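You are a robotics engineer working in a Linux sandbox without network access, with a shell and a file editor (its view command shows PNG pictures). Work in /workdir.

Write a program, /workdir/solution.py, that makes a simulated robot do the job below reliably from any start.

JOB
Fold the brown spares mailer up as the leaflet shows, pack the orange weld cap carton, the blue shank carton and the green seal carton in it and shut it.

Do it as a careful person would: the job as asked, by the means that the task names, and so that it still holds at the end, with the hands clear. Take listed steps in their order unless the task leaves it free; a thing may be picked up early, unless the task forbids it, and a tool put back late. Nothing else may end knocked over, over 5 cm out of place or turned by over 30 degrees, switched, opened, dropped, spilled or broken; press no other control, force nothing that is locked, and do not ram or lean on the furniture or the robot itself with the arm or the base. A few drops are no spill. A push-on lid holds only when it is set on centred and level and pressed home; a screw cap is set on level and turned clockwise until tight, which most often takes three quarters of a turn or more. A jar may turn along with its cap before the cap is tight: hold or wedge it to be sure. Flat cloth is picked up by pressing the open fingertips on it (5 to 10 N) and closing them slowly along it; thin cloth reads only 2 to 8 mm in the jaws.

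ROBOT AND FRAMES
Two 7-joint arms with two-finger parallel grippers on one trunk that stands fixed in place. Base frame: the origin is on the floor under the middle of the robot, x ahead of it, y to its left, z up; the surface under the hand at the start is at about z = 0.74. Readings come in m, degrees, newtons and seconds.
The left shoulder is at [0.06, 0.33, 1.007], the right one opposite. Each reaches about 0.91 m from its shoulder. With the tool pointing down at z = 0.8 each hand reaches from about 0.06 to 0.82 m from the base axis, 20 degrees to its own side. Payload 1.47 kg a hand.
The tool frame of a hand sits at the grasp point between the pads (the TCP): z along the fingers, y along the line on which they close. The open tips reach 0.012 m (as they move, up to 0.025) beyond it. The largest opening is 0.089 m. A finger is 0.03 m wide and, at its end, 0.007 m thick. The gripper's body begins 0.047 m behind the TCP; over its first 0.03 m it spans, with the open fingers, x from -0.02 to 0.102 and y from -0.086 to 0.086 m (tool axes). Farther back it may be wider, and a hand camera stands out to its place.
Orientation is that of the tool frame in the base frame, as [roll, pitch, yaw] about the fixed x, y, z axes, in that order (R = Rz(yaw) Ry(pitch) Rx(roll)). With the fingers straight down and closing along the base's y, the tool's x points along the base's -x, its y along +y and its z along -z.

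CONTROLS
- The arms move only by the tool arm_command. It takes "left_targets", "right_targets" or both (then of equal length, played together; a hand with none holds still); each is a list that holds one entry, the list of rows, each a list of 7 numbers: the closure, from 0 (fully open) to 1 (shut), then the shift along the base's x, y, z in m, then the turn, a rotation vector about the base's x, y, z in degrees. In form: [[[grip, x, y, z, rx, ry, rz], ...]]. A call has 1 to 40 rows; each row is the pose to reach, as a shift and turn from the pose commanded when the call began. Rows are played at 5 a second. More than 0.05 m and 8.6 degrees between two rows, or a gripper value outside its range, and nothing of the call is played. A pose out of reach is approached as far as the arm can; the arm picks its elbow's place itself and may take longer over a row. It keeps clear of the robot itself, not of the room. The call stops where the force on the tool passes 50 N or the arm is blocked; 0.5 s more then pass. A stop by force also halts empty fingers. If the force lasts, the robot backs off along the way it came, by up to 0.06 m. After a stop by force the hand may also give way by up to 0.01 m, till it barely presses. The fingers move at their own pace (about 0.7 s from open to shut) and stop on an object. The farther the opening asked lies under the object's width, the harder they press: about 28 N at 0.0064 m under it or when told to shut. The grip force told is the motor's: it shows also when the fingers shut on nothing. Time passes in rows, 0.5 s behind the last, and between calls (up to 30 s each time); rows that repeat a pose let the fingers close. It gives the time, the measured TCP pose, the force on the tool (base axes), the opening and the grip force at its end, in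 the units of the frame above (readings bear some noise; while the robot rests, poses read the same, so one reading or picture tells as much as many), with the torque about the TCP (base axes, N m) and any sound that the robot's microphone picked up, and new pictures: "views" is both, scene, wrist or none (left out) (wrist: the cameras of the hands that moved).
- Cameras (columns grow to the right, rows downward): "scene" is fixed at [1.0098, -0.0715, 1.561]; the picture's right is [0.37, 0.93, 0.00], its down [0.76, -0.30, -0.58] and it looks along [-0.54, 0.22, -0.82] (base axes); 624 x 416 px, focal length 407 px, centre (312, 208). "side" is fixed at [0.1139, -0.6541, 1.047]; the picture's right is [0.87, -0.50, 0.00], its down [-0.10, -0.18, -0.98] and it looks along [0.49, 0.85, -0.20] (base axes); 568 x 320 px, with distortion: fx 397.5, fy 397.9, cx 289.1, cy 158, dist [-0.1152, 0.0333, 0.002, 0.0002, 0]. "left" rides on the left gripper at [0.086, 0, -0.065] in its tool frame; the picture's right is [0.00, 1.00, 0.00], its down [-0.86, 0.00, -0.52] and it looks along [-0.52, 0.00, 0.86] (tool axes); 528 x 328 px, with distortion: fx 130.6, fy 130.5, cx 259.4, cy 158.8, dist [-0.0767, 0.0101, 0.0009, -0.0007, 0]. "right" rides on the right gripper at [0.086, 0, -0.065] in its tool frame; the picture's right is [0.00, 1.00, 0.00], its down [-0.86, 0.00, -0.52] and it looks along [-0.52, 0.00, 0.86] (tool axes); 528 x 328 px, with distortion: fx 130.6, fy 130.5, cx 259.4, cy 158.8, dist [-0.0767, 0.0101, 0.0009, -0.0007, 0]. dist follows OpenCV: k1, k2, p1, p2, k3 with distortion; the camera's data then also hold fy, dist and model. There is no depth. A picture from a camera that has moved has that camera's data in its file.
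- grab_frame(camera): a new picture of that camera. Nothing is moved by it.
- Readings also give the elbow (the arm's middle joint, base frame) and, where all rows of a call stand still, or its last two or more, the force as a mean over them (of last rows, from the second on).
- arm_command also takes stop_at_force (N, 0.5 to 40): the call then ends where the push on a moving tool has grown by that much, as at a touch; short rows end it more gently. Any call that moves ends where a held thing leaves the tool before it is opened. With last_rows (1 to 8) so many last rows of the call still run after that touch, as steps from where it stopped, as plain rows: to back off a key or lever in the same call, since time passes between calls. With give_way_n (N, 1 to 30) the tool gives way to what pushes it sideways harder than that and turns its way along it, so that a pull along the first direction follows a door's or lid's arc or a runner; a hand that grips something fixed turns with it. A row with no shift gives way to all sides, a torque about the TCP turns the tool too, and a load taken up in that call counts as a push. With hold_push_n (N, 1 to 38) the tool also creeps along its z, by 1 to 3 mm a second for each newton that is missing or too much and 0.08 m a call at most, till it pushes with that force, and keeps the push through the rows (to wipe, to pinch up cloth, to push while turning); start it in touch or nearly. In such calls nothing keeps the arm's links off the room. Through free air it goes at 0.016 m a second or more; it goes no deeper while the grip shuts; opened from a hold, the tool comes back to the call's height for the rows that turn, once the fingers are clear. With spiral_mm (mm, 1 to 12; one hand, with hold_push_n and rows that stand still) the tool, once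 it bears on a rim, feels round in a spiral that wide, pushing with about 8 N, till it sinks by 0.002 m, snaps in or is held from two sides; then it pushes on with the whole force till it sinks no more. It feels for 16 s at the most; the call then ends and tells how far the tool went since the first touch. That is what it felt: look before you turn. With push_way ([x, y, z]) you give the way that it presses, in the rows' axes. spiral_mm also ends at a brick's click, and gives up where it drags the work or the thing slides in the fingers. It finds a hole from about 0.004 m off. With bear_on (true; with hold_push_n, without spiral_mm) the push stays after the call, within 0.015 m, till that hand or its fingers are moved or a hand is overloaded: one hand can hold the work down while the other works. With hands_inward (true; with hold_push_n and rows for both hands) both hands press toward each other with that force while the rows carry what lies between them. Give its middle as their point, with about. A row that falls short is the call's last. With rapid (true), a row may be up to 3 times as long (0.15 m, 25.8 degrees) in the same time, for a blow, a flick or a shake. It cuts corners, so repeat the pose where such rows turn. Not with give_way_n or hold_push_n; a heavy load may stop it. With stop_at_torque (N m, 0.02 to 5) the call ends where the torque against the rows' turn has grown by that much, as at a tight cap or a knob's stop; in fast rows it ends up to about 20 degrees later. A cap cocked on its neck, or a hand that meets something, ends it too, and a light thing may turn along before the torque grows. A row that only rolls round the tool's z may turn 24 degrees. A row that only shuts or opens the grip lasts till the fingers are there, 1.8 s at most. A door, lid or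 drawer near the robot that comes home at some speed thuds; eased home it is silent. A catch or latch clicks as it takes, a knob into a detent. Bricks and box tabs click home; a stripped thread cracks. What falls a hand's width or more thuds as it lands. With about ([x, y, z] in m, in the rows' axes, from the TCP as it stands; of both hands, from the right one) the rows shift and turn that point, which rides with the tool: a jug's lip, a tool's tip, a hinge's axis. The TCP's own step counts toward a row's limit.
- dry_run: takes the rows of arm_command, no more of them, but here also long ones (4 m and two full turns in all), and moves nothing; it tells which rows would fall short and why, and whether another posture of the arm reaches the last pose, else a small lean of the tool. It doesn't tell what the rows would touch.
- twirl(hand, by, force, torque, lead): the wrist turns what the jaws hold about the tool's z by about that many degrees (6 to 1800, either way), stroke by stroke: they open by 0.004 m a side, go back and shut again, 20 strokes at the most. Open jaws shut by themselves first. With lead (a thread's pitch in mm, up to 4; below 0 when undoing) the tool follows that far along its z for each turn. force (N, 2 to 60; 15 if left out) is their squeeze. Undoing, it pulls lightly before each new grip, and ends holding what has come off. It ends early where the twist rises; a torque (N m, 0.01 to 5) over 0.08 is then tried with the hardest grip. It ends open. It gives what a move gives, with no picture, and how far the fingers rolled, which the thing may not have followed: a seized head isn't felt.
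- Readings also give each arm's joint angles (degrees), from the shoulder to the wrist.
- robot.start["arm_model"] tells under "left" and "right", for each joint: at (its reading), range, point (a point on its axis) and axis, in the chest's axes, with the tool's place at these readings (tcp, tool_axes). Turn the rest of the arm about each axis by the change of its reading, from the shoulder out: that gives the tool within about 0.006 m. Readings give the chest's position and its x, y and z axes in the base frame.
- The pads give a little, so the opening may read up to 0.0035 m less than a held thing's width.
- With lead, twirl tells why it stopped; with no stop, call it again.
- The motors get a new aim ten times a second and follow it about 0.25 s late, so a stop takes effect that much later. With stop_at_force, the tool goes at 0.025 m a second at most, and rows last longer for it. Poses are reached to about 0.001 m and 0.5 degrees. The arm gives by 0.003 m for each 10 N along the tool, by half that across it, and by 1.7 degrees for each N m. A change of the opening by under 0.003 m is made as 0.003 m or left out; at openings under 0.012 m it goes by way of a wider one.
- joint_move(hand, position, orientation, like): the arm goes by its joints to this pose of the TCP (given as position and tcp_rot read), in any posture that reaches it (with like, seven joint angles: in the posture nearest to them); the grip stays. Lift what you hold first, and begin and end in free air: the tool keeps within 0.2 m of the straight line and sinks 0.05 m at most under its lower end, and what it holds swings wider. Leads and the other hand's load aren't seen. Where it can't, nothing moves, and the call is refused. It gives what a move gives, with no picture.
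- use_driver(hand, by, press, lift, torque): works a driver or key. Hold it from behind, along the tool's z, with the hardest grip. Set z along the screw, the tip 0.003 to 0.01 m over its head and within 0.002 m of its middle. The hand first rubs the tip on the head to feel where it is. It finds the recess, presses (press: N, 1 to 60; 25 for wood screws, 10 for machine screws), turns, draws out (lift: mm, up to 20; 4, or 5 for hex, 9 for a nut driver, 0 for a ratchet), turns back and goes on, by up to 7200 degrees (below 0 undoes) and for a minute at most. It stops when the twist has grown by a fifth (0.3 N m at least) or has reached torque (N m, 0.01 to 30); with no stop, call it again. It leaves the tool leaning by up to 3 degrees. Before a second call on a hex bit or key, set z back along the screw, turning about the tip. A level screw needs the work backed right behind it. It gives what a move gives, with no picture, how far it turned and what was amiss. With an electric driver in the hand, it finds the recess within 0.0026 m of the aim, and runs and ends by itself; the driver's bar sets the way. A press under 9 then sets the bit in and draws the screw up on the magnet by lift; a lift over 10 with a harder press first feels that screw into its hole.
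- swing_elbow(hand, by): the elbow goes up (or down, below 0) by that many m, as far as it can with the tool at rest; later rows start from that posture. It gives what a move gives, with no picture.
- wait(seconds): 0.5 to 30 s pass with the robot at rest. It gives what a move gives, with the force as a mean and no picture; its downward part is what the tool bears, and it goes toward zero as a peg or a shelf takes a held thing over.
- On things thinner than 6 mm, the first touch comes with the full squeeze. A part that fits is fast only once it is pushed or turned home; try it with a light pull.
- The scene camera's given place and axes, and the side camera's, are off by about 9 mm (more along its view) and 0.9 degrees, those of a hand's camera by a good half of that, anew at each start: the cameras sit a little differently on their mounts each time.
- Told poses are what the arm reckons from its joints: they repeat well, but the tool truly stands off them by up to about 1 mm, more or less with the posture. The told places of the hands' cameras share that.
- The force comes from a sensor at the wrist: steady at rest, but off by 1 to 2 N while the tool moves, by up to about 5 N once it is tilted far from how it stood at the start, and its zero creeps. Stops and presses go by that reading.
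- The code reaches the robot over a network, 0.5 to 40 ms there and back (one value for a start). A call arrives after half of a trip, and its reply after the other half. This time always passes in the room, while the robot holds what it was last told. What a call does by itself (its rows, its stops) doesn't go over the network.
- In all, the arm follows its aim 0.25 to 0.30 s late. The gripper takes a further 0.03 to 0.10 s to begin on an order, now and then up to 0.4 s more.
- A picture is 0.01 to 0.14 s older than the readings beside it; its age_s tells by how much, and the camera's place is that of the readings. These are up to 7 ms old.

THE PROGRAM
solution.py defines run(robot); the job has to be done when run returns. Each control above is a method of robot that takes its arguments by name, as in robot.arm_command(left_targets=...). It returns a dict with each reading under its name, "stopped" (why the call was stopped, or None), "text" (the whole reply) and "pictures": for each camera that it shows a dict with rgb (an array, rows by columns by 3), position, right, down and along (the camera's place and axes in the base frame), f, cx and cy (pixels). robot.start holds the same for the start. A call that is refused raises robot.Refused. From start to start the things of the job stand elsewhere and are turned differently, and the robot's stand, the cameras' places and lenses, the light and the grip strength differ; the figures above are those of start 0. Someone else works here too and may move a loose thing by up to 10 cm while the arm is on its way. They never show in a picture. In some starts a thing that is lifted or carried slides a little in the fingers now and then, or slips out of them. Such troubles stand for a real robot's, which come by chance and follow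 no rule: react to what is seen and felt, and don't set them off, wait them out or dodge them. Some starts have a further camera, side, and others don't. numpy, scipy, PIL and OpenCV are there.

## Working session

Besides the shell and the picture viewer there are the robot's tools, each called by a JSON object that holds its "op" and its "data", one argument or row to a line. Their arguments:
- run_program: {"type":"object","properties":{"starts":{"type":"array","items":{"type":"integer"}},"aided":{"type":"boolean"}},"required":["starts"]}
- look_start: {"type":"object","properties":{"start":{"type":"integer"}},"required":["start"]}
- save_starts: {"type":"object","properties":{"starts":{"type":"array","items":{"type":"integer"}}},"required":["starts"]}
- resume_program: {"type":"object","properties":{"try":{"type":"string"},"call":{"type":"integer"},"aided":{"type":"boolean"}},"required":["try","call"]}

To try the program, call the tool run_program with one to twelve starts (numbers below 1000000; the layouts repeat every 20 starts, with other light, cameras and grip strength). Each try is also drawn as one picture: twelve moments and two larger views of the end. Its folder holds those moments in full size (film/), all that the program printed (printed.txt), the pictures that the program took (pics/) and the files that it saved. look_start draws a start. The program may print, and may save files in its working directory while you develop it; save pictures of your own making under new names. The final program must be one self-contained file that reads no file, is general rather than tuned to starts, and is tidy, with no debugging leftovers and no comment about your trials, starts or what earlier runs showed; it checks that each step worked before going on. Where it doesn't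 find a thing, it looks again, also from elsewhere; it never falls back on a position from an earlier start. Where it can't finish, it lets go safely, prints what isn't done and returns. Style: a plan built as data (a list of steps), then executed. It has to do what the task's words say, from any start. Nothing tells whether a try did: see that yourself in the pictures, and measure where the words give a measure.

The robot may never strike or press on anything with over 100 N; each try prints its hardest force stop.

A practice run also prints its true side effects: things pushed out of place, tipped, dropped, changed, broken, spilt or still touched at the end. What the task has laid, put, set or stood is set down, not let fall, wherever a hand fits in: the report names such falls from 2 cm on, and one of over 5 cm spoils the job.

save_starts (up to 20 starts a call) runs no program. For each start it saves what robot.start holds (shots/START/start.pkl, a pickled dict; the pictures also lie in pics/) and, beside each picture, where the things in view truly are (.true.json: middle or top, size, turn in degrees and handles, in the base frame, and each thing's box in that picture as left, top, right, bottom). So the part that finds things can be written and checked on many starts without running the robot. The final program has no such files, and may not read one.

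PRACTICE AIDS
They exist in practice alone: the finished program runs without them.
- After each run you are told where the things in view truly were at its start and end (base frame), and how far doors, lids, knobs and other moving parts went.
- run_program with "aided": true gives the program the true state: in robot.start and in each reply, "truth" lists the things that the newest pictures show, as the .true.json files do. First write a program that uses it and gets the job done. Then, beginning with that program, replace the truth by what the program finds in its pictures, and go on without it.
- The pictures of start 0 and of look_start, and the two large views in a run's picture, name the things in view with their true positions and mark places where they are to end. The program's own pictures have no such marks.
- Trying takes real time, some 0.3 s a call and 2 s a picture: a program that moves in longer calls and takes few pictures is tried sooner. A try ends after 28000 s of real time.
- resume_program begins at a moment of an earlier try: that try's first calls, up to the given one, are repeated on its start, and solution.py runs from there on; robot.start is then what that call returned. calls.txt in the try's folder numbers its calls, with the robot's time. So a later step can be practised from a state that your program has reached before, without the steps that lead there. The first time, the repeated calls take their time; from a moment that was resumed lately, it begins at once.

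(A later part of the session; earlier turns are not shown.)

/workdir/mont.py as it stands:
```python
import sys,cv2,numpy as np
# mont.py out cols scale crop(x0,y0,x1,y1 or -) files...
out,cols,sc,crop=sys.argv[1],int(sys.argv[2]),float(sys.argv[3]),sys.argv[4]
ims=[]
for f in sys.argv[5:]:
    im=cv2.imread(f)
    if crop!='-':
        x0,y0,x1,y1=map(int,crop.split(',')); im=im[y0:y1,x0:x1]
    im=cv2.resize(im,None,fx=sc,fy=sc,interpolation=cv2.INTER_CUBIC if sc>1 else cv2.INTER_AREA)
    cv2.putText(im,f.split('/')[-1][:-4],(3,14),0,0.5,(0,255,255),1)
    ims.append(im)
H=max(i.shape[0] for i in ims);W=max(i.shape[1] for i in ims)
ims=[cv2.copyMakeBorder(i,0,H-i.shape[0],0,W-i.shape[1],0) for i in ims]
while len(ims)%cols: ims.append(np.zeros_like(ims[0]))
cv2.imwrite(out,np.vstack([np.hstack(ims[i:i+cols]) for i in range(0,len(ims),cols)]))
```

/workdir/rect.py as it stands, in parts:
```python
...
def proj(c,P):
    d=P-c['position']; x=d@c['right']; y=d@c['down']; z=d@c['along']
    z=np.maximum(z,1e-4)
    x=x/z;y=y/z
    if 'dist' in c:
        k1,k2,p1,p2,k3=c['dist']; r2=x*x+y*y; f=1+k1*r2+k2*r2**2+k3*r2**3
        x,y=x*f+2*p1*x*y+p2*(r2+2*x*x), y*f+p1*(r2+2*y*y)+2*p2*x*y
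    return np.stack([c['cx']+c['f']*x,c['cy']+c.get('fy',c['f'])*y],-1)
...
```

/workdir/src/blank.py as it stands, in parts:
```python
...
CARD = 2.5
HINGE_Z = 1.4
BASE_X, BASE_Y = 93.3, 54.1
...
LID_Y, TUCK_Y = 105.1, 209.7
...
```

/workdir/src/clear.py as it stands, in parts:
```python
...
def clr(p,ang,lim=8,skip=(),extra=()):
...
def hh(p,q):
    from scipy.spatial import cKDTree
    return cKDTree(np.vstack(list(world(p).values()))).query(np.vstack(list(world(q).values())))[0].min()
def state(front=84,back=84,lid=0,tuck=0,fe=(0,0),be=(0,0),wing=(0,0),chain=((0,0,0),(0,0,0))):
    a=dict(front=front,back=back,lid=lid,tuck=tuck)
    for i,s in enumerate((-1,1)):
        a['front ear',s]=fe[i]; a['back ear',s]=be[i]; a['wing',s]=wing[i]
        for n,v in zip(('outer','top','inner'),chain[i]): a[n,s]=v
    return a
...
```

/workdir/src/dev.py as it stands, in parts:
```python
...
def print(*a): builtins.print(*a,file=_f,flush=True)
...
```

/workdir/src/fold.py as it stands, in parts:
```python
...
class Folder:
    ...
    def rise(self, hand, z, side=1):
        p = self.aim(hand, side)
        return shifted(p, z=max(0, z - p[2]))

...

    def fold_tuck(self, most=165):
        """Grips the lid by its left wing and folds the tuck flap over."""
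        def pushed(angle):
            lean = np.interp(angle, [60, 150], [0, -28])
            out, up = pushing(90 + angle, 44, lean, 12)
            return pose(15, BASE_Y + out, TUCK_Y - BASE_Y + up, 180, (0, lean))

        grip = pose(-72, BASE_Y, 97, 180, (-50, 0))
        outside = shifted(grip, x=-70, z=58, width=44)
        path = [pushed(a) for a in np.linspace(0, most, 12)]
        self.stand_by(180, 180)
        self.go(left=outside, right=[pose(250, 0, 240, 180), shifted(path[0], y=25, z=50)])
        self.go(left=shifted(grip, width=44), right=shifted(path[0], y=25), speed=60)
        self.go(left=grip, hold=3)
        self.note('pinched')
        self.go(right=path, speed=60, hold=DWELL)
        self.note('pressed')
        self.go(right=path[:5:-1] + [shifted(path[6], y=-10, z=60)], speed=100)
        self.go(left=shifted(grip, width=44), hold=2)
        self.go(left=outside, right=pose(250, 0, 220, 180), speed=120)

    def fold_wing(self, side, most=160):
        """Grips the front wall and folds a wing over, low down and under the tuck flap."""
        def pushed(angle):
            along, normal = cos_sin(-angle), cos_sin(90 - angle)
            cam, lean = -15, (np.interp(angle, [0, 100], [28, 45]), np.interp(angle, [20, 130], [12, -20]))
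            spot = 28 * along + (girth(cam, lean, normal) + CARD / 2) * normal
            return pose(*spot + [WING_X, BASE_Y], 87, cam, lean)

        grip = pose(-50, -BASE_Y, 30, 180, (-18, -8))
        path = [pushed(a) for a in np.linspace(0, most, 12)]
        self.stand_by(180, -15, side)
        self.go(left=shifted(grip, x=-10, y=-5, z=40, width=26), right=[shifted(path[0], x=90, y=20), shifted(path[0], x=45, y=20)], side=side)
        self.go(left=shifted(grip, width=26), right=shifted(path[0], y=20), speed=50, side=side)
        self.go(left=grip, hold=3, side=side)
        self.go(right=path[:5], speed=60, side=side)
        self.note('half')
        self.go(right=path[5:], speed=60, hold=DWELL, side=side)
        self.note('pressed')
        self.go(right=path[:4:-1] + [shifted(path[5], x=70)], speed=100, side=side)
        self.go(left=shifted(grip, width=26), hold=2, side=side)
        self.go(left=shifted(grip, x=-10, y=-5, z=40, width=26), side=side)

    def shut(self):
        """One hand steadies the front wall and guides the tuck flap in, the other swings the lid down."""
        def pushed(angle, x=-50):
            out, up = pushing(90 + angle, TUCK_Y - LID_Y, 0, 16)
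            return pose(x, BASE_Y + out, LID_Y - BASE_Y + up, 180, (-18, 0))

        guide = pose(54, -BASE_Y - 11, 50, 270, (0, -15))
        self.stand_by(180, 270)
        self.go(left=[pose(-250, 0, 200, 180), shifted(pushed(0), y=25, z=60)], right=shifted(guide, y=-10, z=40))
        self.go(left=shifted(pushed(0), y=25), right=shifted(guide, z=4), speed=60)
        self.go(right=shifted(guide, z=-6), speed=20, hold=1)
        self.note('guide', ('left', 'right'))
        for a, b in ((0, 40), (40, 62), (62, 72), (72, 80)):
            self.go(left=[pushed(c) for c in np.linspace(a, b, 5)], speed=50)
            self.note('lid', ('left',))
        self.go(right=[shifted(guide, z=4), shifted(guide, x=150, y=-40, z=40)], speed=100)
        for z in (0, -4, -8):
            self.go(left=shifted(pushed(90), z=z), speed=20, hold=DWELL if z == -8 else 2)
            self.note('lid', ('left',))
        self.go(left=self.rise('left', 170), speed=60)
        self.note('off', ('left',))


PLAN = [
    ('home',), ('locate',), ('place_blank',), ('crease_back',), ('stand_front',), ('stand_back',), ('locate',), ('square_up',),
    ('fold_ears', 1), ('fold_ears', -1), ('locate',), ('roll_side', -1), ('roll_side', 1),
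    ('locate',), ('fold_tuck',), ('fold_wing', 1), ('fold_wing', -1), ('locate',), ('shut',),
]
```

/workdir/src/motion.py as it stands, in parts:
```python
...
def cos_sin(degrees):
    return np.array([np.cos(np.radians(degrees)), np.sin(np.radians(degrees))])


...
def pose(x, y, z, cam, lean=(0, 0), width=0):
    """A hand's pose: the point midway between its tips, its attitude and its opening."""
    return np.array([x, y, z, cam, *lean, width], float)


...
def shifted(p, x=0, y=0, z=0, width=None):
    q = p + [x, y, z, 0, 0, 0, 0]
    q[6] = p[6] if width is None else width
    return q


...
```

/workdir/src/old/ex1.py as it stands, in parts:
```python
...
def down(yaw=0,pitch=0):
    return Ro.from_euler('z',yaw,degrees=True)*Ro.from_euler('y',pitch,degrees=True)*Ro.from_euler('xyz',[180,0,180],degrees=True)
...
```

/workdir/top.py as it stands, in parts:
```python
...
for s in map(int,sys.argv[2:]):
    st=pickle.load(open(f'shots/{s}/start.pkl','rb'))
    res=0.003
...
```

{"op": "resume_program", "data": {
  "try": "045_start11",
  "call": 185,
  "aided": true
}}

```text
start 11: the program ran to its end; ended at 474 s after 49 calls; force stops 0; side effects: none; picture: runs/047_start11/film.png
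truly, at the start (base frame, m): brown spares mailer middle [0.445, 0.05, 0.741], turned -99.0 degrees; orange weld cap carton middle [0.409, 0.374, 0.753], turned 71.0 degrees; brown spares mailer inside top [0.449, 0.05, 0.743], turned -99.0 degrees; blue shank carton middle [0.387, -0.355, 0.753], turned 2.0 degrees; green seal carton middle [0.615, 0.353, 0.75], turned -17.0 degrees; brown spares mailer right wall top middle [0.422, -0.096, 0.741], turned to 0.0 degrees (shut 90.0, open 0.0); brown spares mailer right inner wall middle [0.418, -0.124, 0.741], turned to 0.0 degrees (shut 90.0, open 0.0); brown spares mailer right outer wall middle [0.427, -0.067, 0.741], turned to -0.0 degrees (shut 90.0, open 0.0); brown spares mailer right back ear middle [0.505, -0.074, 0.741], turned to 0.0 degrees (shut 90.0, open 0.0); brown spares mailer right front ear middle [0.35, -0.049, 0.741], turned to -0.0 degrees (shut 90.0, open 0.0); brown spares mailer left inner wall middle [0.473, 0.224, 0.741], turned to 0.0 degrees (shut 90.0, open 0.0); brown spares mailer right lid wing middle [0.586, -0.074, 0.741], turned to 0.0 degrees (shut 90.0, open 0.0); brown spares mailer left wall top middle [0.468, 0.196, 0.741], turned to 0.0 degrees (shut 90.0, open 0.0); brown spares mailer back wall middle [0.524, 0.038, 0.741], turned to -0.0 degrees (shut 90.0, open 0.0); brown spares mailer left back ear middle [0.54, 0.15, 0.741], turned to 0.0 degrees (shut 90.0, open 0.0); brown spares mailer left outer wall middle [0.464, 0.168, 0.741], turned to -0.0 degrees (shut 90.0, open 0.0)
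truly, at the end (base frame, m): brown spares mailer middle [0.4, 0.032, 0.741], turned -88.0 degrees; orange weld cap carton middle [0.409, 0.374, 0.753], turned 71.0 degrees; brown spares mailer inside top [0.404, 0.032, 0.743], turned -88.0 degrees; blue shank carton middle [0.387, -0.355, 0.753], turned 2.0 degrees; green seal carton middle [0.615, 0.353, 0.75], turned -17.0 degrees; brown spares mailer tuck flap middle [0.357, 0.03, 0.828], turned to 103.3 degrees (shut 90.0, open 0.0); brown spares mailer lid middle [0.408, 0.032, 0.821], turned to 56.0 degrees (shut 90.0, open 0.0); brown spares mailer left lid wing middle [0.395, 0.113, 0.806], turned to 91.4 degrees (shut 90.0, open 0.0); brown spares mailer left wall top middle [0.397, 0.122, 0.792], turned to 91.9 degrees (shut 90.0, open 0.0); brown spares mailer left inner wall middle [0.397, 0.118, 0.767], turned to 87.3 degrees (shut 90.0, open 0.0); brown spares mailer left outer wall middle [0.397, 0.125, 0.767], turned to 89.5 degrees (shut 90.0, open 0.0); brown spares mailer right wall top middle [0.402, -0.059, 0.792], turned to 92.8 degrees (shut 90.0, open 0.0); brown spares mailer right lid wing middle [0.4, -0.05, 0.806], turned to 91.7 degrees (shut 90.0, open 0.0); brown spares mailer front wall middle [0.345, 0.03, 0.767], turned to 89.4 degrees (shut 90.0, open 0.0); brown spares mailer right outer wall middle [0.402, -0.062, 0.767], turned to 89.5 degrees (shut 90.0, open 0.0); brown spares mailer back wall middle [0.453, 0.033, 0.767], turned to 91.4 degrees (shut 90.0, open 0.0)
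truly, parts that move: brown spares mailer right wall top turns from 90 (shut) to 0 (open) degrees: 0 at the start, 0 to 92.9 on the way, 92.8 at the end; brown spares mailer right inner wall turns from 90 (shut) to 0 (open) degrees: 0 at the start, 0 to 86.3 on the way, 86.3 at the end; brown spares mailer right outer wall turns from 90 (shut) to 0 (open) degrees: -0 at the start, -0 to 89.5 on the way, 89.5 at the end; brown spares mailer right back ear turns from 90 (shut) to 0 (open) degrees: 0 at the start, 0 to 0 on the way, 0 at the end; brown spares mailer right front ear turns from 90 (shut) to 0 (open) degrees: -0 at the start, -0 to -0 on the way, -0 at the end; brown spares mailer left inner wall turns from 90 (shut) to 0 (open) degrees: 0 at the start, 0 to 87.3 on the way, 87.3 at the end; brown spares mailer right lid wing turns from 90 (shut) to 0 (open) degrees: 0 at the start, 0 to 156.2 on the way, 91.7 at the end; brown spares mailer left wall top turns from 90 (shut) to 0 (open) degrees: 0 at the start, 0 to 92 on the way, 91.9 at the end
```

```bash
cd /workdir; ./L
```

```text
== 17 locate [] @185
== 18 fold_wing [1] @186
[193] pressed d[-1. 6. 2.] t7 bw=89 fw=89 lid=-2 rlw=156 tf=104 | l e[-0.4 0.6 -0.5] F[-0.5 1.7 -0.5] w3.2/24 q3=23 r e[0.3 -0.3 -0.2] F[-0.3 -0.7 -0.6] w0.0/20 q3=1
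[197] end d[0. 1. 1.] t0 fw=89 llw=75 rlw=92 tf=104 | l e[-0.6 0.2 -0.9] F[0.6 0.5 -0.5] w25.9/0 q3=22 r e[0.3 0.3 -0.1] F[-1.2 0.3 -0.1] w0.0/20 q3=-10
== 19 fold_wing [-1] @197
[204] pressed d[2. 5. -2.] t6 bw=89 fw=89 llw=155 lid=-2 tf=104 | l e[-0.7 -0. -0.7] F[0.4 0.2 -1.2] w0.0/22 q3=24 r e[0.3 0.6 0.6] F[0.9 1.3 -0.2] w3.2/24 q3=17
[208] end d[1. 1. -1.] t0 fw=89 llw=91 rlw=92 tf=104 | l e[-0.4 0. -1.1] F[1.5 1.1 -0.9] w0.0/22 q3=12 r e[0.6 0.2 0.] F[-0.6 0.4 -0.6] w25.9/0 q3=15
== 20 locate [] @208
== 21 shut [] @209
[216] guide d[0. 1. 0.] t0 bw=89 fw=90 llw=91 rlw=92 tf=104 | l e[-0.4 0.1 -0.5] F[0.7 0.1 -0.2] w0.0/22 q3=30 r e[-0.5 1.3 5.6] F[2.5 -0.8 10.8] w0.0/21 q3=-4
[218] lid d[0. 1. 0.] t1 fw=91 llw=91 lid=38 rlw=92 tf=104 | l e[-0.7 0.2 -0.9] F[0.5 2. 1.5] w0.0/22 q3=32 r e[-0.6 0.9 5.6] F[2.4 -1.9 11.1] w0.0/21 q3=-4
[220] lid d[-1. 1. 0.] t2 fw=91 llw=91 lid=61 rlw=92 tf=107 | l e[-0.7 0.7 0.1] F[1.4 2.3 2.1] w0.0/22 q3=32 r e[-0.6 0.8 5.6] F[2.3 -2.4 10.9] w0.0/21 q3=-4
[222] lid d[-1. 1. 0.] t1 fw=91 llw=91 lid=73 rlw=92 tf=107 | l e[-0.4 0.3 -0.8] F[-0.7 1.9 2.] w0.0/22 q3=33 r e[-0.9 1.3 5.6] F[2.1 -1.2 11.1] w0.0/21 q3=-4
[224] lid d[-1. 1. 0.] t0 fw=90 llw=91 lid=80 rlw=92 tf=109 | l e[-0.3 1.5 0.9] F[0.6 3.1 3.2] w0.0/22 q3=33 r e[-0.9 1.3 5.6] F[1.9 -1.3 10.5] w0.0/21 q3=-4
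[227] lid d[-2. -1. 0.] t0 bw=92 fw=89 llw=91 lid=92 rlw=92 tf=103 | l e[-0.6 0.6 0.5] F[0.7 0.5 2.8] w0.0/21 q3=34 r e[0. 0.2 -0.2] F[-0.3 0. -0.3] w0.0/22 q3=-15
[229] lid d[-2. -1. 0.] t0 bw=92 fw=89 llw=91 lid=92 rlw=92 tf=103 | l e[-0.7 0.6 4.] F[-1.1 -3.5 12.2] w0.0/21 q3=34 r e[-0.1 0.1 -0.1] F[-0.3 0. -0.3] w0.0/22 q3=-15
[231] lid d[-2. -1. 0.] t0 bw=92 fw=89 llw=91 lid=92 rlw=92 tf=103 | l e[-0.6 1.1 7.9] F[-2.6 -7.4 22.4] w0.0/21 q3=34 r e[-0.1 -0.1 -0.1] F[-0.3 0. -0.3] w0.0/22 q3=-15
[233] off d[-4. -7. 3.] t0 fw=89 llw=91 lid=56 rlw=92 tf=103 | l e[-1.1 -0. -1.3] F[0.3 0.1 -0.3] w0.0/22 q3=33 r e[-0.1 0.2 -0.2] F[-0.2 0.1 -0.2] w0.0/22 q3=-15
[234] end d[-4. -7. 3.] t0 bw=91 fw=89 llw=91 lid=56 rlw=92 tf=103 | l e[-1.1 -0. -1.3] F[0.3 0.1 -0.3] w0.0/22 q3=33 r e[-0.1 0.2 -0.2] F[-0.2 0.1 -0.2] w0.0/22 q3=-15
== 22 done [] @234
```

```bash
cd /workdir; ./D "resume=(45,14),steps=[('fold_tuck',150),('fold_wing',1,153),('fold_wing',-1,153),'locate','shut'],cams=('work',),quiet=('half','pinched')"
```

```text
(no output)
```

{"op": "resume_program", "data": {
  "try": "045_start11",
  "call": 146,
  "aided": true
}}

```text
start 11: the program ran to its end; ended at 422 s after 59 calls; force stops 0; side effects: none; picture: runs/048_start11/film.png
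truly, at the start (base frame, m): brown spares mailer middle [0.445, 0.05, 0.741], turned -99.0 degrees; orange weld cap carton middle [0.409, 0.374, 0.753], turned 71.0 degrees; brown spares mailer inside top [0.449, 0.05, 0.743], turned -99.0 degrees; blue shank carton middle [0.387, -0.355, 0.753], turned 2.0 degrees; green seal carton middle [0.615, 0.353, 0.75], turned -17.0 degrees; brown spares mailer right wall top middle [0.422, -0.096, 0.741], turned to 0.0 degrees (shut 90.0, open 0.0); brown spares mailer right inner wall middle [0.418, -0.124, 0.741], turned to 0.0 degrees (shut 90.0, open 0.0); brown spares mailer right outer wall middle [0.427, -0.067, 0.741], turned to -0.0 degrees (shut 90.0, open 0.0); brown spares mailer right back ear middle [0.505, -0.074, 0.741], turned to 0.0 degrees (shut 90.0, open 0.0); brown spares mailer right front ear middle [0.35, -0.049, 0.741], turned to -0.0 degrees (shut 90.0, open 0.0); brown spares mailer left inner wall middle [0.473, 0.224, 0.741], turned to 0.0 degrees (shut 90.0, open 0.0); brown spares mailer right lid wing middle [0.586, -0.074, 0.741], turned to 0.0 degrees (shut 90.0, open 0.0); brown spares mailer left wall top middle [0.468, 0.196, 0.741], turned to 0.0 degrees (shut 90.0, open 0.0); brown spares mailer back wall middle [0.524, 0.038, 0.741], turned to -0.0 degrees (shut 90.0, open 0.0); brown spares mailer left back ear middle [0.54, 0.15, 0.741], turned to 0.0 degrees (shut 90.0, open 0.0); brown spares mailer left outer wall middle [0.464, 0.168, 0.741], turned to -0.0 degrees (shut 90.0, open 0.0)
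truly, at the end (base frame, m): brown spares mailer middle [0.407, 0.041, 0.741], turned -68.0 degrees; orange weld cap carton middle [0.409, 0.374, 0.753], turned 71.0 degrees; brown spares mailer inside top [0.411, 0.043, 0.743], turned -68.0 degrees; blue shank carton middle [0.387, -0.355, 0.753], turned 2.0 degrees; green seal carton middle [0.615, 0.353, 0.75], turned -17.0 degrees; brown spares mailer tuck flap middle [0.356, 0.021, 0.856], turned to 21.9 degrees (shut 90.0, open 0.0); brown spares mailer lid middle [0.417, 0.045, 0.822], turned to 55.4 degrees (shut 90.0, open 0.0); brown spares mailer left lid wing middle [0.376, 0.118, 0.807], turned to 87.6 degrees (shut 90.0, open 0.0); brown spares mailer left wall top middle [0.374, 0.125, 0.792], turned to 91.9 degrees (shut 90.0, open 0.0); brown spares mailer left inner wall middle [0.376, 0.122, 0.767], turned to 87.3 degrees (shut 90.0, open 0.0); brown spares mailer left outer wall middle [0.373, 0.128, 0.767], turned to 89.5 degrees (shut 90.0, open 0.0); brown spares mailer front wall middle [0.357, 0.021, 0.767], turned to 90.6 degrees (shut 90.0, open 0.0); brown spares mailer back wall middle [0.457, 0.061, 0.767], turned to 90.6 degrees (shut 90.0, open 0.0); brown spares mailer right lid wing middle [0.437, -0.036, 0.807], turned to 87.5 degrees (shut 90.0, open 0.0); brown spares mailer right wall top middle [0.441, -0.043, 0.792], turned to 92.8 degrees (shut 90.0, open 0.0); brown spares mailer right outer wall middle [0.442, -0.046, 0.767], turned to 89.5 degrees (shut 90.0, open 0.0)
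truly, parts that move: brown spares mailer right wall top turns from 90 (shut) to 0 (open) degrees: 0 at the start, 0 to 92.9 on the way, 92.8 at the end; brown spares mailer right inner wall turns from 90 (shut) to 0 (open) degrees: 0 at the start, 0 to 86.4 on the way, 86.4 at the end; brown spares mailer right outer wall turns from 90 (shut) to 0 (open) degrees: -0 at the start, -0 to 89.5 on the way, 89.5 at the end; brown spares mailer right back ear turns from 90 (shut) to 0 (open) degrees: 0 at the start, 0 to 0 on the way, 0 at the end; brown spares mailer right front ear turns from 90 (shut) to 0 (open) degrees: -0 at the start, -0 to -0 on the way, -0 at the end; brown spares mailer left inner wall turns from 90 (shut) to 0 (open) degrees: 0 at the start, 0 to 87.3 on the way, 87.3 at the end; brown spares mailer right lid wing turns from 90 (shut) to 0 (open) degrees: 0 at the start, 0 to 149.1 on the way, 87.5 at the end; brown spares mailer left wall top turns from 90 (shut) to 0 (open) degrees: 0 at the start, 0 to 92 on the way, 91.9 at the end
```

```bash
cd /workdir; ./L
```

```text
== 14 fold_tuck [150] @146
[154] pressed d[0. -3. 0.] t3 bw=90 fw=89 lid=3 tf=137 | l e[-0.3 0.5 -1.1] F[0.9 1.8 -1.] w2.7/24 q3=7 r e[-1.9 -1.1 3.7] F[-0.3 -1.8 5.4] w0.0/20 q3=-9
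[158] end d[0. 0. 0.] t0 bw=90 fw=89 tf=80 | l e[-0.6 0.3 -0.9] F[1.7 1.3 -1.1] w44.0/0 q3=0 r e[-0. -0.1 0.5] F[0.3 0.1 -0.1] w0.0/20 q3=-24
== 15 fold_wing [1, 153] @158
[165] pressed d[-2. 5. 2.] t7 bw=89 fw=90 lid=-2 rlw=149 tf=80 | l e[-0.1 0.5 -0.7] F[-1. 1.6 -0.] w3.2/24 q3=24 r e[0.4 -0.6 -0.1] F[0.6 -0.5 -1.1] w0.0/20 q3=4
[169] end d[-1. 0. 1.] t0 fw=89 rlw=87 tf=80 | l e[-0.9 -0.6 -0.9] F[0.9 1. -0.4] w25.9/0 q3=23 r e[-0.3 -0.3 -0.1] F[-1. -0.1 -0.2] w0.0/20 q3=-7
== 16 fold_wing [-1, 153] @169
[176] pressed d[1. 5. -2.] t7 bw=89 fw=90 llw=150 lid=-2 tf=80 | l e[-0.8 0.2 -0.7] F[0.2 1. -1.7] w0.0/22 q3=24 r e[0.4 0.6 0.6] F[1.2 1.3 0.1] w3.2/24 q3=15
[180] end d[0. -1. -1.] t0 fw=89 llw=88 rlw=87 tf=80 | l e[-0.2 -0.2 -0.7] F[1.3 0.8 -1.] w0.0/22 q3=12 r e[0.2 -0.1 0.] F[-0.6 0.8 -0.4] w25.9/0 q3=14
== 17 locate [] @180
== 18 shut [] @181
[187] guide d[-1. 1. 0.] t0 bw=89 fw=90 llw=88 rlw=87 tf=80 | l e[-0.9 -0.3 -0.5] F[0.6 0.3 -0.2] w0.0/22 q3=30 r e[-0.5 1.1 5.3] F[2.3 -1.3 9.2] w0.0/21 q3=-4
[189] lid d[-1. 1. 0.] t1 fw=91 llw=88 lid=38 rlw=87 tf=80 | l e[-1.2 0.3 -0.6] F[-0.3 2.4 1.3] w0.0/22 q3=31 r e[-0.6 0.9 5.3] F[1.8 -1.8 8.9] w0.0/21 q3=-4
[191] lid d[-2. -1. 1.] t0 fw=87 llw=88 lid=49 rlw=87 tf=74 | l e[-1.7 9.3 11.9] F[-3.4 8.7 19.8] w0.0/22 q3=32 r e[-0.7 -1.6 4.9] F[2.5 -7.8 9.6] w0.0/21 q3=-4
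[193] lid d[-11. 15. 20.] t0 bw=92 fw=89 llw=88 lid=71 rlw=88 tf=64 | l e[-0.7 0.3 -0.4] F[0.7 0.5 1.2] w0.0/22 q3=33 r e[0.2 0.2 0.4] F[0.2 0.4 -0.1] w0.0/22 q3=-4
[195] lid d[-12. 13. 20.] t0 bw=92 fw=89 llw=88 lid=80 rlw=88 tf=64 | l e[-0.9 -0. -0.4] F[0.2 0.8 1.7] w0.0/22 q3=33 r e[0.2 0.1 0.6] F[0.2 0.3 -0.2] w0.0/22 q3=-4
[198] lid d[-12. 13. 20.] t0 bw=92 fw=92 llw=89 lid=86 rlw=89 tf=48 | l e[-0.3 1.7 7.2] F[-0.7 -5.6 19.7] w0.0/21 q3=33 r e[-0. -0. 0.3] F[-0. 0.6 -0.4] w0.0/22 q3=-15
[200] lid d[-12. 14. 20.] t0 bw=91 fw=92 llw=89 lid=87 rlw=89 tf=40 | l e[-0.6 1.6 10.5] F[-2. -8.5 28.] w0.0/20 q3=33 r e[-0. -0.2 0.4] F[-0.1 0.6 -0.4] w0.0/22 q3=-15
[202] lid d[-12. 14. 20.] t0 bw=89 fw=92 llw=89 lid=90 rlw=89 | l e[-1. 3.7 12.8] F[-3.1 -7. 30.7] w0.0/22 q3=33 r e[-0. -0.2 0.4] F[-0.1 0.6 -0.3] w0.0/22 q3=-15
[204] off d[-12. 5. 23.] t0 bw=91 fw=91 llw=88 lid=55 rlw=88 tf=22 | l e[-0.9 0.3 -0.9] F[0.5 0.7 -0.7] w0.0/22 q3=31 r e[-0. 0.1 0.2] F[0. 0.5 -0.3] w0.0/22 q3=-15
[205] end d[-12. 5. 23.] t0 bw=91 fw=91 llw=88 lid=55 rlw=88 tf=22 | l e[-0.9 0.3 -0.9] F[0.5 0.7 -0.7] w0.0/22 q3=31 r e[-0. 0.1 0.2] F[0. 0.5 -0.3] w0.0/22 q3=-15
== 19 done [] @205
```

```bash
cd /workdir/src; python3 - <<'E'
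s=open('fold.py').read()
i=s.index("    def shut(self):"); j=s.index("PLAN = [")
s=s[:i]+'''    def shut(self):
        """One hand presses the box down. Of the other, one finger lowers the lid and one steers the tuck flap in."""
        def outside(lid, reach, tuck=0, beyond=0):
            return ([BASE_Y, LID_Y - BASE_Y + HINGE_Z] + reach * cos_sin(90 + lid)
                    + beyond * cos_sin(90 + lid + tuck) + CARD / 2 * cos_sin(lid + tuck))

        def lowering(lid, lean, width, reach=63):
            return pose(15, *outside(lid, reach) - width / 2 * cos_sin(lean), 180, (0, -lean), width)

        def steering(lid, tuck):
            span = outside(lid, 63) - outside(lid, TUCK_Y - LID_Y, tuck, 27)
            return lowering(lid, np.degrees(np.arctan2(span[1], span[0])), np.hypot(*span))

        holder = pose(100.5, 0, 50, 0, (30, 0), 72)
        swing = [lowering(a, np.interp(a, [0, 60], [-18, -4]), 84, np.interp(a, [0, 60], [82, 63])) for a in range(0, 61, 6)]
        self.stand_by(180, 0)
        self.go(left=[pose(-250, 0, 200, 180), shifted(swing[0], y=14, z=70)], right=[shifted(holder, x=50, z=40), shifted(holder, x=4, z=15)])
        self.go(left=shifted(swing[0], y=14), right=shifted(holder, z=3), speed=60)
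        self.go(right=shifted(holder, x=-2, z=-9), speed=20, hold=1)
        self.note('held', ('left', 'right'))
        self.go(left=swing, speed=60)
        self.note('lid', ('left',))
        self.go(left=[steering(60, a) for a in range(60, 113, 4)], speed=20, hold=3)
        self.note('vee', ('left',))
        self.go(left=[steering(a, 112) for a in (64, 68, 71)], speed=20, hold=1)
        self.note('in', ('left',))
        lean, width = -self.aim('left')[5], self.aim('left')[6]
        self.go(left=[lowering(71 + i * .7, lean - i, width + 3.5 * i) for i in range(1, 12)], speed=20)
        self.note('free', ('left',))
        self.go(left=[lowering(a, 3, width + 38.5) for a in (82, 86, 90, 93)], speed=20, hold=5)
        self.note('down', ('left',))
        self.go(left=self.rise('left', 150), right=shifted(holder, z=5), speed=60)
        self.go(right=shifted(holder, x=50, z=60))
        self.note('off', ('left',))


'''+s[j:]
s=s.replace("def fold_tuck(self, most=165)","def fold_tuck(self, most=150)").replace("def fold_wing(self, side, most=160)","def fold_wing(self, side, most=157)")
open('fold.py','w').write(s)
E
cat > /tmp/w.py <<'E'
import sys; sys.path.insert(0,'/workdir/src')
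from clear import *
import fold
done=((90,92,87),)*2
class J(fold.Folder):
    def stand_by(s,*a): pass
    def note(s,*a): print('--',a[0])
    def aim(s,h,side=1): return s.a[h]
    a={}
    def go(s,speed=0,hold=0,**p):
        for h,q in p.items(): s.a[h]=np.atleast_2d(q)[-1]
        print(s.a['left'],round(hh(s.a['left'],s.a['right'])))
        s.log.append(dict(s.a))
j=J(); j.log=[]; j.shut()
for k,(lid,t) in ((1,(0,80)),(3,(60,80)),(4,(60,112)),(5,(71,112)),(6,(78,98)),(7,(90,90))):
    st=state(90,90,lid,t,(90,90),(90,90),(90,90),done)
    print(k,'L',clr(j.log[k]['left'],st,10),'| R',clr(j.log[k]['right'],st,8))
E
python3 /tmp/w.py; python3 fake.py shut | grep shut
```

```text
[ 15.   29.4 217.4 180.    0.   18.   84. ] 82
[ 15.   29.4 147.4 180.    0.   18.   84. ] 62
[ 15.   29.4 147.4 180.    0.   18.   84. ] 68
-- held
[ 15.  -41.7  87.9 180.    0.    4.   84. ] 36
-- lid
[ 15.  -20.7  81.6 180.    0.   -9.3  42.2] 40
-- vee
[ 15.  -24.8  66.8 180.    0.  -20.3  42.2] 32
-- in
[ 15.  -47.3  59.4 180.    0.   -9.3  80.7] 28
-- free
[ 15.  -49.2  48.2 180.    0.   -3.   80.7] 28
-- down
[ 15.  -49.2 150.  180.    0.   -3.   80.7] 65
[ 15.  -49.2 150.  180.    0.   -3.   80.7] 83
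-- off
1 L  | R tip/front ear+:7 tip/back ear+:7 tip/wing+:4 tip/outer+:3 tip/top+:3 tip/inner+:6
3 L tip/lid:0 | R tip/front:7 tip/back:6 tip/lid:7 tip/front ear+:-1 tip/back ear+:-1 tip/wing+:2 tip/outer+:-1 tip/top+:-1 tip/inner+:-1
4 L tip/lid:0 tip/tuck:-0 | R tip/front:7 tip/back:6 tip/lid:7 tip/front ear+:-1 tip/back ear+:-1 tip/wing+:2 tip/outer+:-1 tip/top+:-1 tip/inner+:-1
5 L tip/front:5 tip/lid:-0 tip/tuck:0 | R tip/front:7 tip/back:6 tip/lid:6 tip/front ear+:-1 tip/back ear+:-1 tip/wing+:2 tip/outer+:-1 tip/top+:-1 tip/inner+:-1
6 L tip/lid:-1 | R tip/front:7 tip/back:6 tip/lid:5 tip/front ear+:-1 tip/back ear+:-1 tip/wing+:2 tip/outer+:-1 tip/top+:-1 tip/inner+:-1
7 L tip/lid:-1 | R tip/front:7 tip/back:6 tip/lid:4 tip/front ear+:-1 tip/back ear+:-1 tip/wing+:2 tip/outer+:-1 tip/top+:-1 tip/inner+:-1
190 shut l: q4 92..150 q5 -37..56 q6 26..85 q7 65..173 r: q4 147..158 q5 -0..65 q6 22..46 q7 59..116  
370 shut l: q4 74..137 q5 -34..55 q6 25..91 q7 67..164 r: q4 134..147 q5 -0..57 q6 24..46 q7 63..106  
```

```bash
cd /workdir; ./D "resume=(48,17),steps=['locate','shut'],cams=('work',)"
```

```text
(no output)
```

{"op": "resume_program", "data": {
  "try": "048_start11",
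  "call": 180,
  "aided": true
}}

```text
start 11: the program ran to its end; ended at 414 s after 22 calls; force stops 0; side effects: none; picture: runs/049_start11/film.png
truly, at the start (base frame, m): brown spares mailer middle [0.445, 0.05, 0.741], turned -99.0 degrees; orange weld cap carton middle [0.409, 0.374, 0.753], turned 71.0 degrees; brown spares mailer inside top [0.449, 0.05, 0.743], turned -99.0 degrees; blue shank carton middle [0.387, -0.355, 0.753], turned 2.0 degrees; green seal carton middle [0.615, 0.353, 0.75], turned -17.0 degrees; brown spares mailer right wall top middle [0.422, -0.096, 0.741], turned to 0.0 degrees (shut 90.0, open 0.0); brown spares mailer right inner wall middle [0.418, -0.124, 0.741], turned to 0.0 degrees (shut 90.0, open 0.0); brown spares mailer right outer wall middle [0.427, -0.067, 0.741], turned to -0.0 degrees (shut 90.0, open 0.0); brown spares mailer right back ear middle [0.505, -0.074, 0.741], turned to 0.0 degrees (shut 90.0, open 0.0); brown spares mailer right front ear middle [0.35, -0.049, 0.741], turned to -0.0 degrees (shut 90.0, open 0.0); brown spares mailer left inner wall middle [0.473, 0.224, 0.741], turned to 0.0 degrees (shut 90.0, open 0.0); brown spares mailer right lid wing middle [0.586, -0.074, 0.741], turned to 0.0 degrees (shut 90.0, open 0.0); brown spares mailer left wall top middle [0.468, 0.196, 0.741], turned to 0.0 degrees (shut 90.0, open 0.0); brown spares mailer back wall middle [0.524, 0.038, 0.741], turned to -0.0 degrees (shut 90.0, open 0.0); brown spares mailer left back ear middle [0.54, 0.15, 0.741], turned to 0.0 degrees (shut 90.0, open 0.0); brown spares mailer left outer wall middle [0.464, 0.168, 0.741], turned to -0.0 degrees (shut 90.0, open 0.0)
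truly, at the end (base frame, m): brown spares mailer middle [0.403, 0.03, 0.741], turned -91.0 degrees; orange weld cap carton middle [0.409, 0.374, 0.753], turned 71.0 degrees; brown spares mailer inside top [0.407, 0.03, 0.743], turned -91.0 degrees; blue shank carton middle [0.387, -0.355, 0.753], turned 2.0 degrees; green seal carton middle [0.615, 0.353, 0.75], turned -17.0 degrees; brown spares mailer right wall top middle [0.401, -0.06, 0.792], turned to 92.8 degrees (shut 90.0, open 0.0); brown spares mailer right outer wall middle [0.401, -0.064, 0.767], turned to 89.5 degrees (shut 90.0, open 0.0); brown spares mailer right lid wing middle [0.401, -0.053, 0.772], turned to 88.7 degrees (shut 90.0, open 0.0); brown spares mailer right inner wall middle [0.401, -0.057, 0.767], turned to 86.4 degrees (shut 90.0, open 0.0); brown spares mailer lid middle [0.403, 0.03, 0.791], turned to 90.6 degrees (shut 90.0, open 0.0); brown spares mailer tuck flap middle [0.351, 0.03, 0.767], turned to 89.0 degrees (shut 90.0, open 0.0); brown spares mailer front wall middle [0.348, 0.031, 0.767], turned to 89.1 degrees (shut 90.0, open 0.0); brown spares mailer left wall top middle [0.404, 0.12, 0.792], turned to 92.0 degrees (shut 90.0, open 0.0); brown spares mailer left lid wing middle [0.404, 0.112, 0.772], turned to 88.7 degrees (shut 90.0, open 0.0); brown spares mailer back wall middle [0.456, 0.029, 0.767], turned to 91.4 degrees (shut 90.0, open 0.0); brown spares mailer left inner wall middle [0.404, 0.116, 0.767], turned to 87.2 degrees (shut 90.0, open 0.0)
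truly, parts that move: brown spares mailer right wall top turns from 90 (shut) to 0 (open) degrees: 0 at the start, 0 to 92.9 on the way, 92.8 at the end; brown spares mailer right inner wall turns from 90 (shut) to 0 (open) degrees: 0 at the start, 0 to 86.4 on the way, 86.4 at the end; brown spares mailer right outer wall turns from 90 (shut) to 0 (open) degrees: -0 at the start, -0 to 90.5 on the way, 89.5 at the end; brown spares mailer right back ear turns from 90 (shut) to 0 (open) degrees: 0 at the start, 0 to 0 on the way, 0 at the end; brown spares mailer right front ear turns from 90 (shut) to 0 (open) degrees: -0 at the start, -0 to -0 on the way, -0 at the end; brown spares mailer left inner wall turns from 90 (shut) to 0 (open) degrees: 0 at the start, 0 to 87.2 on the way, 87.2 at the end; brown spares mailer right lid wing turns from 90 (shut) to 0 (open) degrees: 0 at the start, 0 to 149.1 on the way, 88.7 at the end; brown spares mailer left wall top turns from 90 (shut) to 0 (open) degrees: 0 at the start, 0 to 92 on the way, 92 at the end
```

```bash
cd /workdir; ./L
```

```text
== 17 locate [] @180
== 18 shut [] @181
[187] held d[-1. 1. 0.] t0 bw=89 fw=89 llw=88 rlw=87 tf=80 | l e[-1.3 -0.4 -0.4] F[-0.1 -0.6 0.3] w84.0/0 q3=39 r e[-1. 1.2 7.8] F[1.3 -2. 16.1] w74.5/6 q3=-1
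[189] lid d[-1. 1. 0.] t0 bw=92 fw=89 llw=88 lid=56 rlw=89 tf=80 | l e[-1.1 0.4 1.] F[0.5 0.6 4.1] w84.8/1 q3=42 r e[-1. 1.2 7.8] F[1.4 -1.9 15.8] w74.5/6 q3=-1
[191] vee d[-1. 1. 0.] t0 bw=91 fw=89 llw=88 lid=58 rlw=89 tf=112 | l e[-1. -0.4 -0.3] F[0.3 -2.2 2.5] w41.6/2 q3=40 r e[-1. 1.2 7.8] F[1.2 -2.1 15.9] w74.5/6 q3=-1
[193] in d[-1. 1. 0.] t0 bw=92 fw=89 llw=88 lid=68 rlw=89 tf=112 | l e[-0.8 -0.4 -0.] F[0.4 -0.7 4.] w42.4/3 q3=38 r e[-1. 1.2 7.8] F[1.1 -2.1 15.8] w74.5/6 q3=-1
[195] free d[-1. 1. 0.] t0 bw=92 fw=89 llw=88 lid=75 rlw=89 tf=100 | l e[-1.1 0.5 0.5] F[0.1 2.4 3.] w81.5/2 q3=40 r e[-1. 1.3 7.8] F[1.3 -2.1 15.9] w74.5/6 q3=-1
[197] down d[-1. 1. 0.] t0 bw=91 fw=89 llw=89 lid=91 rlw=89 tf=89 | l e[-1. -0.1 0.7] F[-0.3 -0.2 3.8] w81.3/1 q3=41 r e[-1. 1.3 7.7] F[1.2 -2. 15.9] w74.5/6 q3=-1
 stop 198 stopped in row 7 (right hand): the held thing left the tool; the commanded pose is now the measured one
[201] off d[-1. 1. 0.] t0 bw=91 fw=89 llw=89 lid=91 rlw=89 tf=89 | l e[0.9 -0.4 -0.2] F[0.3 0.1 0.] w80.7/0 q3=42 r e[-1.1 1.2 0.3] F[-0.6 0.1 -0.3] w72.1/0 q3=-5
[202] end d[-1. 1. 0.] t0 bw=91 fw=89 llw=89 lid=91 rlw=89 tf=89 | l e[0.9 -0.4 -0.2] F[0.3 0.1 0.] w80.7/0 q3=42 r e[-1.1 1.2 0.3] F[-0.6 0.1 -0.3] w72.1/0 q3=-5
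== 19 done [] @202
```

```bash
cd /workdir; cp -r src src_049; ls runs/049_start11/pics; python3 mont.py v/m.png 2 1.3 - $(ls runs/049_start11/pics/*.png | sed -n '2p;3p;6p;10p'); python3 - <<E
import json,glob,pickle,numpy as np
for n in range(20):
    T={}
    for f in glob.glob(f'shots/{n}/pics/*.true.json'):
        for x in json.load(open(f))['things']: T[x['name']]=x
    st=pickle.load(open(f'shots/{n}/start.pkl','rb'))
    o=[]
    for k in ('brown spares mailer','orange weld cap carton','green seal carton','blue shank carton'):
        t=T.get(k); o.append(f"({-t['centre'][1]*1000:4.0f},{t['centre'][0]*1000:3.0f},{(t['yaw']+270)%360-180:4.0f})" if t else 'none')
    c=st['pictures']['scene']
    print(n,*o,T['brown spares mailer']['foot_top_z'][0],np.round(c['position'],2),round(c['f']),c['rgb'].shape[:2],round(st['pictures']['left']['f']),st['pictures']['left']['rgb'].shape[:2],'side' in st['pictures'],[T[k]['size'] for k in T if 'orange' in k][0])
print(st['pictures']['left'].keys())
E
```

```text
223_left.json
223_left.png
224_scene.json
224_scene.png
229_left.json
229_left.png
230_right.json
230_right.png
232_left.json
232_left.png
234_left.json
234_left.png
236_left.json
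236_left.png
239_left.json
239_left.png
241_left.json
241_left.png
245_left.json
245_left.png
246_right.json
246_right.png
0 (-140,462,  25) (-367,619, -26) (-367,472,  55) ( 204,590,-121) 0.74 [ 1.01 -0.07  1.56] 407 (416, 624) 131 (328, 528) True [0.056, 0.038, 0.026]
1 ( -64,683, 147) (-292,723,  17) (-330,585,-143) ( 120,488, 120) 0.74 [0.18 1.   1.53] 572 (416, 624) 131 (328, 528) True [0.056, 0.038, 0.026]
2 (  69,447, 102) (-290,437, 105) (-389,378,   3) ( 292,358,  55) 0.74 [ 0.23 -0.89  1.69] 572 (416, 624) 131 (328, 528) True [0.056, 0.038, 0.026]
3 ( 154,472, 176) (-345,332,-116) ( -97,347,  -1) ( 324,346,  38) 0.74 [0.2  0.75 1.46] 507 (416, 624) 131 (328, 528) True [0.056, 0.038, 0.026]
4 ( -75,456,-134) (-428,544,-118) (-364,381, 120) ( 250,385,   3) 0.74 [0.89 0.48 1.51] 486 (416, 624) 131 (328, 528) True [0.056, 0.038, 0.026]
5 (  33,615,-163) (-335,584, -14) (-229,450, -54) ( 318,459,-141) 0.74 [ 0.35 -1.05  1.48] 572 (416, 624) 131 (328, 528) True [0.056, 0.038, 0.026]
6 ( -12,480, 127) (-283,410, 115) (-264,606,  71) ( 329,545,  46) 0.74 [ 0.06 -0.71  1.35] 572 (416, 624) 131 (328, 528) True [0.056, 0.038, 0.026]
7 (  90,420,  75) (-254,441, -48) (-343,298, 100) ( 371,303, -39) 0.74 [0.96 0.28 1.59] 478 (416, 624) 131 (328, 528) True [0.056, 0.038, 0.026]
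8 ( -31,339, -16) (-400,260, 151) (-382,405,-116) ( 254,330,-117) 0.74 [ 0.15 -0.7   1.38] 500 (416, 624) 131 (328, 528) True [0.056, 0.038, 0.026]
9 (  -3,557,  75) (-381,562,   9) (-331,675,-160) ( 164,595,  77) 0.74 [0.3  0.77 1.3 ] 496 (416, 624) 131 (328, 528) True [0.056, 0.038, 0.026]
10 ( -72,536, 160) (-330,563,  56) (-358,642, -14) ( 293,567, 175) 0.74 [0.12 0.95 1.55] 572 (416, 624) 131 (328, 528) True [0.056, 0.038, 0.026]
11 ( -50,445,  -9) (-374,409, 161) (-353,615,  73) ( 355,387,  92) 0.74 [-0.02  0.48  1.53] 498 (416, 624) 131 (328, 528) True [0.056, 0.038, 0.026]
12 (  -5,400,  -7) (-416,305, -55) (-257,343, 139) ( 283,327,  61) 0.74 [ 0.12 -0.65  1.37] 459 (416, 624) 131 (328, 528) True [0.056, 0.038, 0.026]
13 (-122,488, 159) (-365,359,-107) (-435,417,  93) (  78,365,  50) 0.74 [0.09 0.81 1.32] 537 (416, 624) 131 (328, 528) True [0.056, 0.038, 0.026]
14 ( -28,415, -48) (-360,605,-117) (-257,400,  69) ( 310,565,  57) 0.74 [ 0.38 -0.62  1.5 ] 416 (416, 624) 131 (328, 528) True [0.056, 0.038, 0.026]
15 (   5,504, 141) (-266,624,  53) (-277,448,  84) ( 275,322, 152) 0.74 [0.15 0.44 1.53] 468 (416, 624) 131 (328, 528) True [0.056, 0.038, 0.026]
16 (  24,543, -26) (-220,629, -73) (-237,526,  18) ( 345,548,-180) 0.74 [ 0.37 -0.66  1.48] 445 (416, 624) 131 (328, 528) True [0.056, 0.038, 0.026]
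17 (  48,609, 136) (-260,511,  88) (-356,478,  77) ( 300,578, 121) 0.74 [0.45 0.71 1.5 ] 488 (416, 624) 131 (328, 528) True [0.056, 0.038, 0.026]
18 ( -34,499, -28) (-210,396,   1) (-261,493, -77) ( 273,582, 150) 0.74 [ 0.09 -0.62  1.38] 572 (416, 624) 131 (328, 528) True [0.056, 0.038, 0.026]
19 ( -67,604,  53) (-512,453, -51) (-328,553,-177) ( 156,511, -92) 0.74 [0.39 0.9  1.44] 468 (416, 624) 131 (328, 528) True [0.056, 0.038, 0.026]
dict_keys(['position', 'right', 'down', 'along', 'f', 'cx', 'cy', 'fy', 'dist', 'model', 'age_s', 'rgb'])
```

View /workdir/v/m.png

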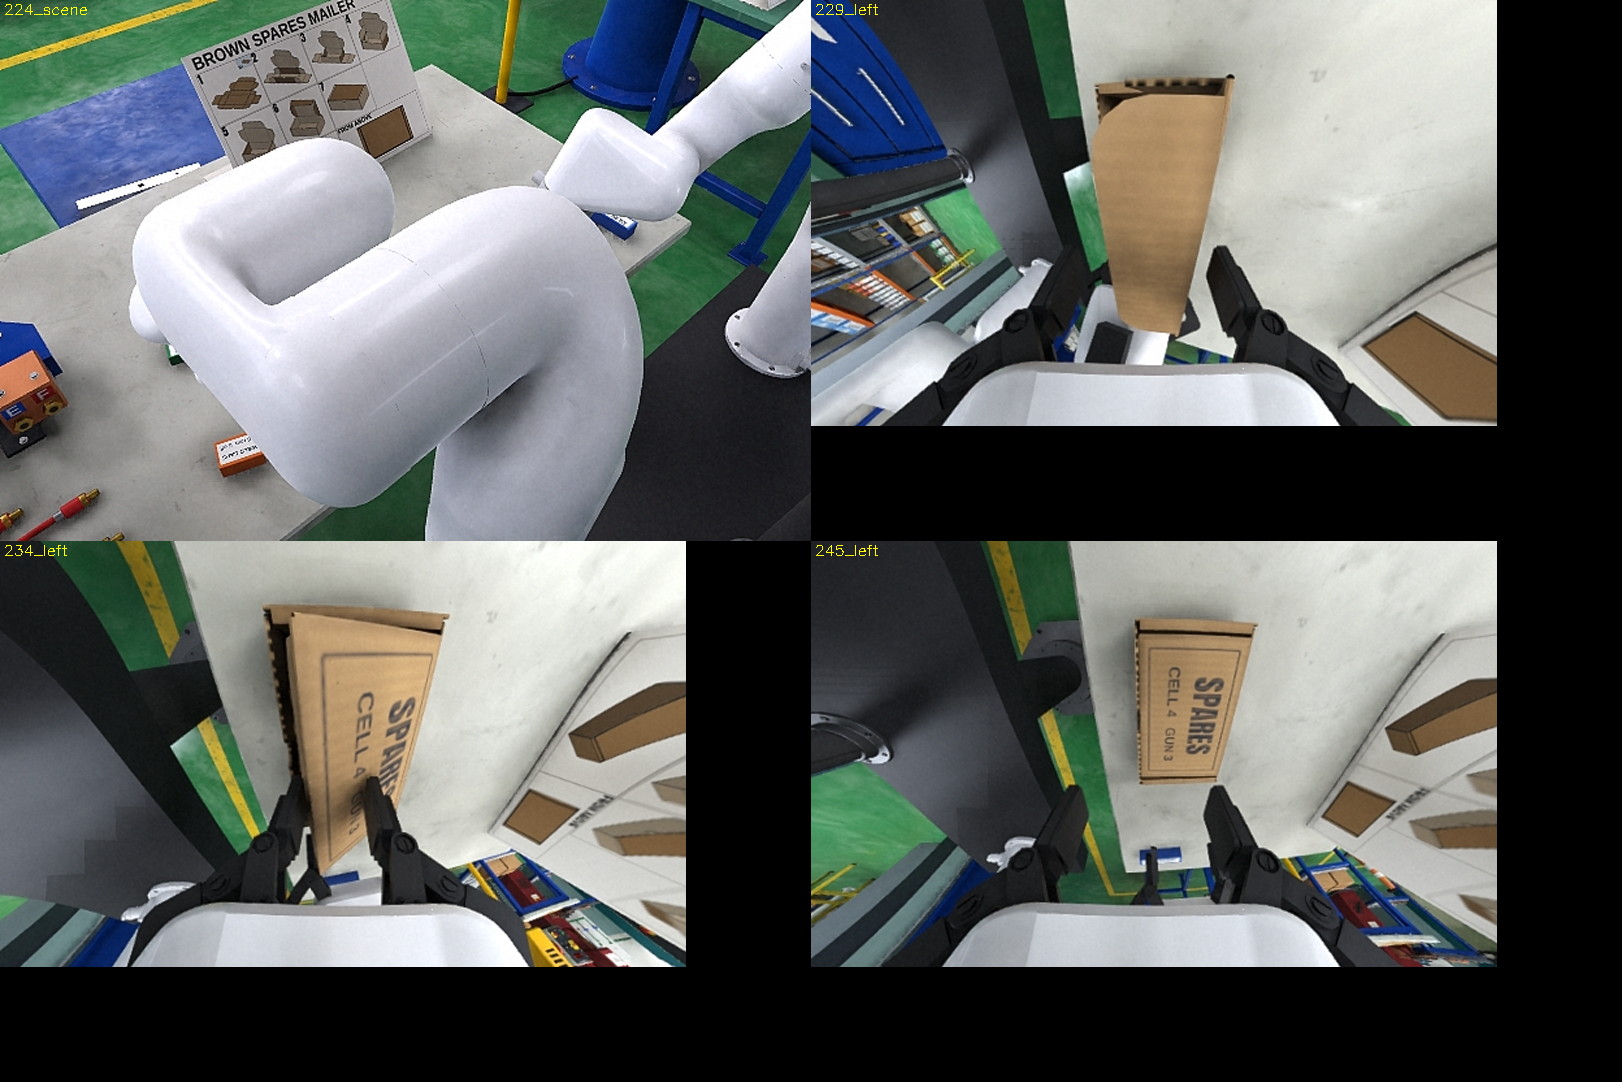

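```bash
cd /workdir; python3 - <<'E'
import pickle,numpy as np,cv2
from rect import *
ims=[]
for s in range(20):
    st=pickle.load(open(f'shots/{s}/start.pkl','rb'))
    res=0.0033
    out=None
    xs=np.arange(-0.66,0.56,res); ys=np.arange(0.98,0.08,-res)
    X,Y=np.meshgrid(xs,ys); P=np.stack([Y,-X,X*0+.74],-1)
    im=[]
    for k in ('left','right'):
        c=st['pictures'][k]; uv=proj(c,P).astype(np.float32)
        im.append(cv2.remap(c['rgb'],uv[...,0],uv[...,1],cv2.INTER_LINEAR)[:,:,::-1].copy())
    mid=-(st['left_position'][1]+st['right_position'][1])/2
    out=np.where((X<mid)[...,None],im[0],im[1])
    cv2.putText(out,str(s),(5,20),0,.7,(0,255,255),2)
    for x in (-.3,0,.3): cv2.line(out,(int((x+.66)/res),0),(int((x+.66)/res),8),(0,0,255))
    ims.append(out)
cv2.imwrite('v/m.png',np.vstack([np.hstack(ims[i:i+5]) for i in range(0,20,5)]))
E
```

```text
(no output)
```

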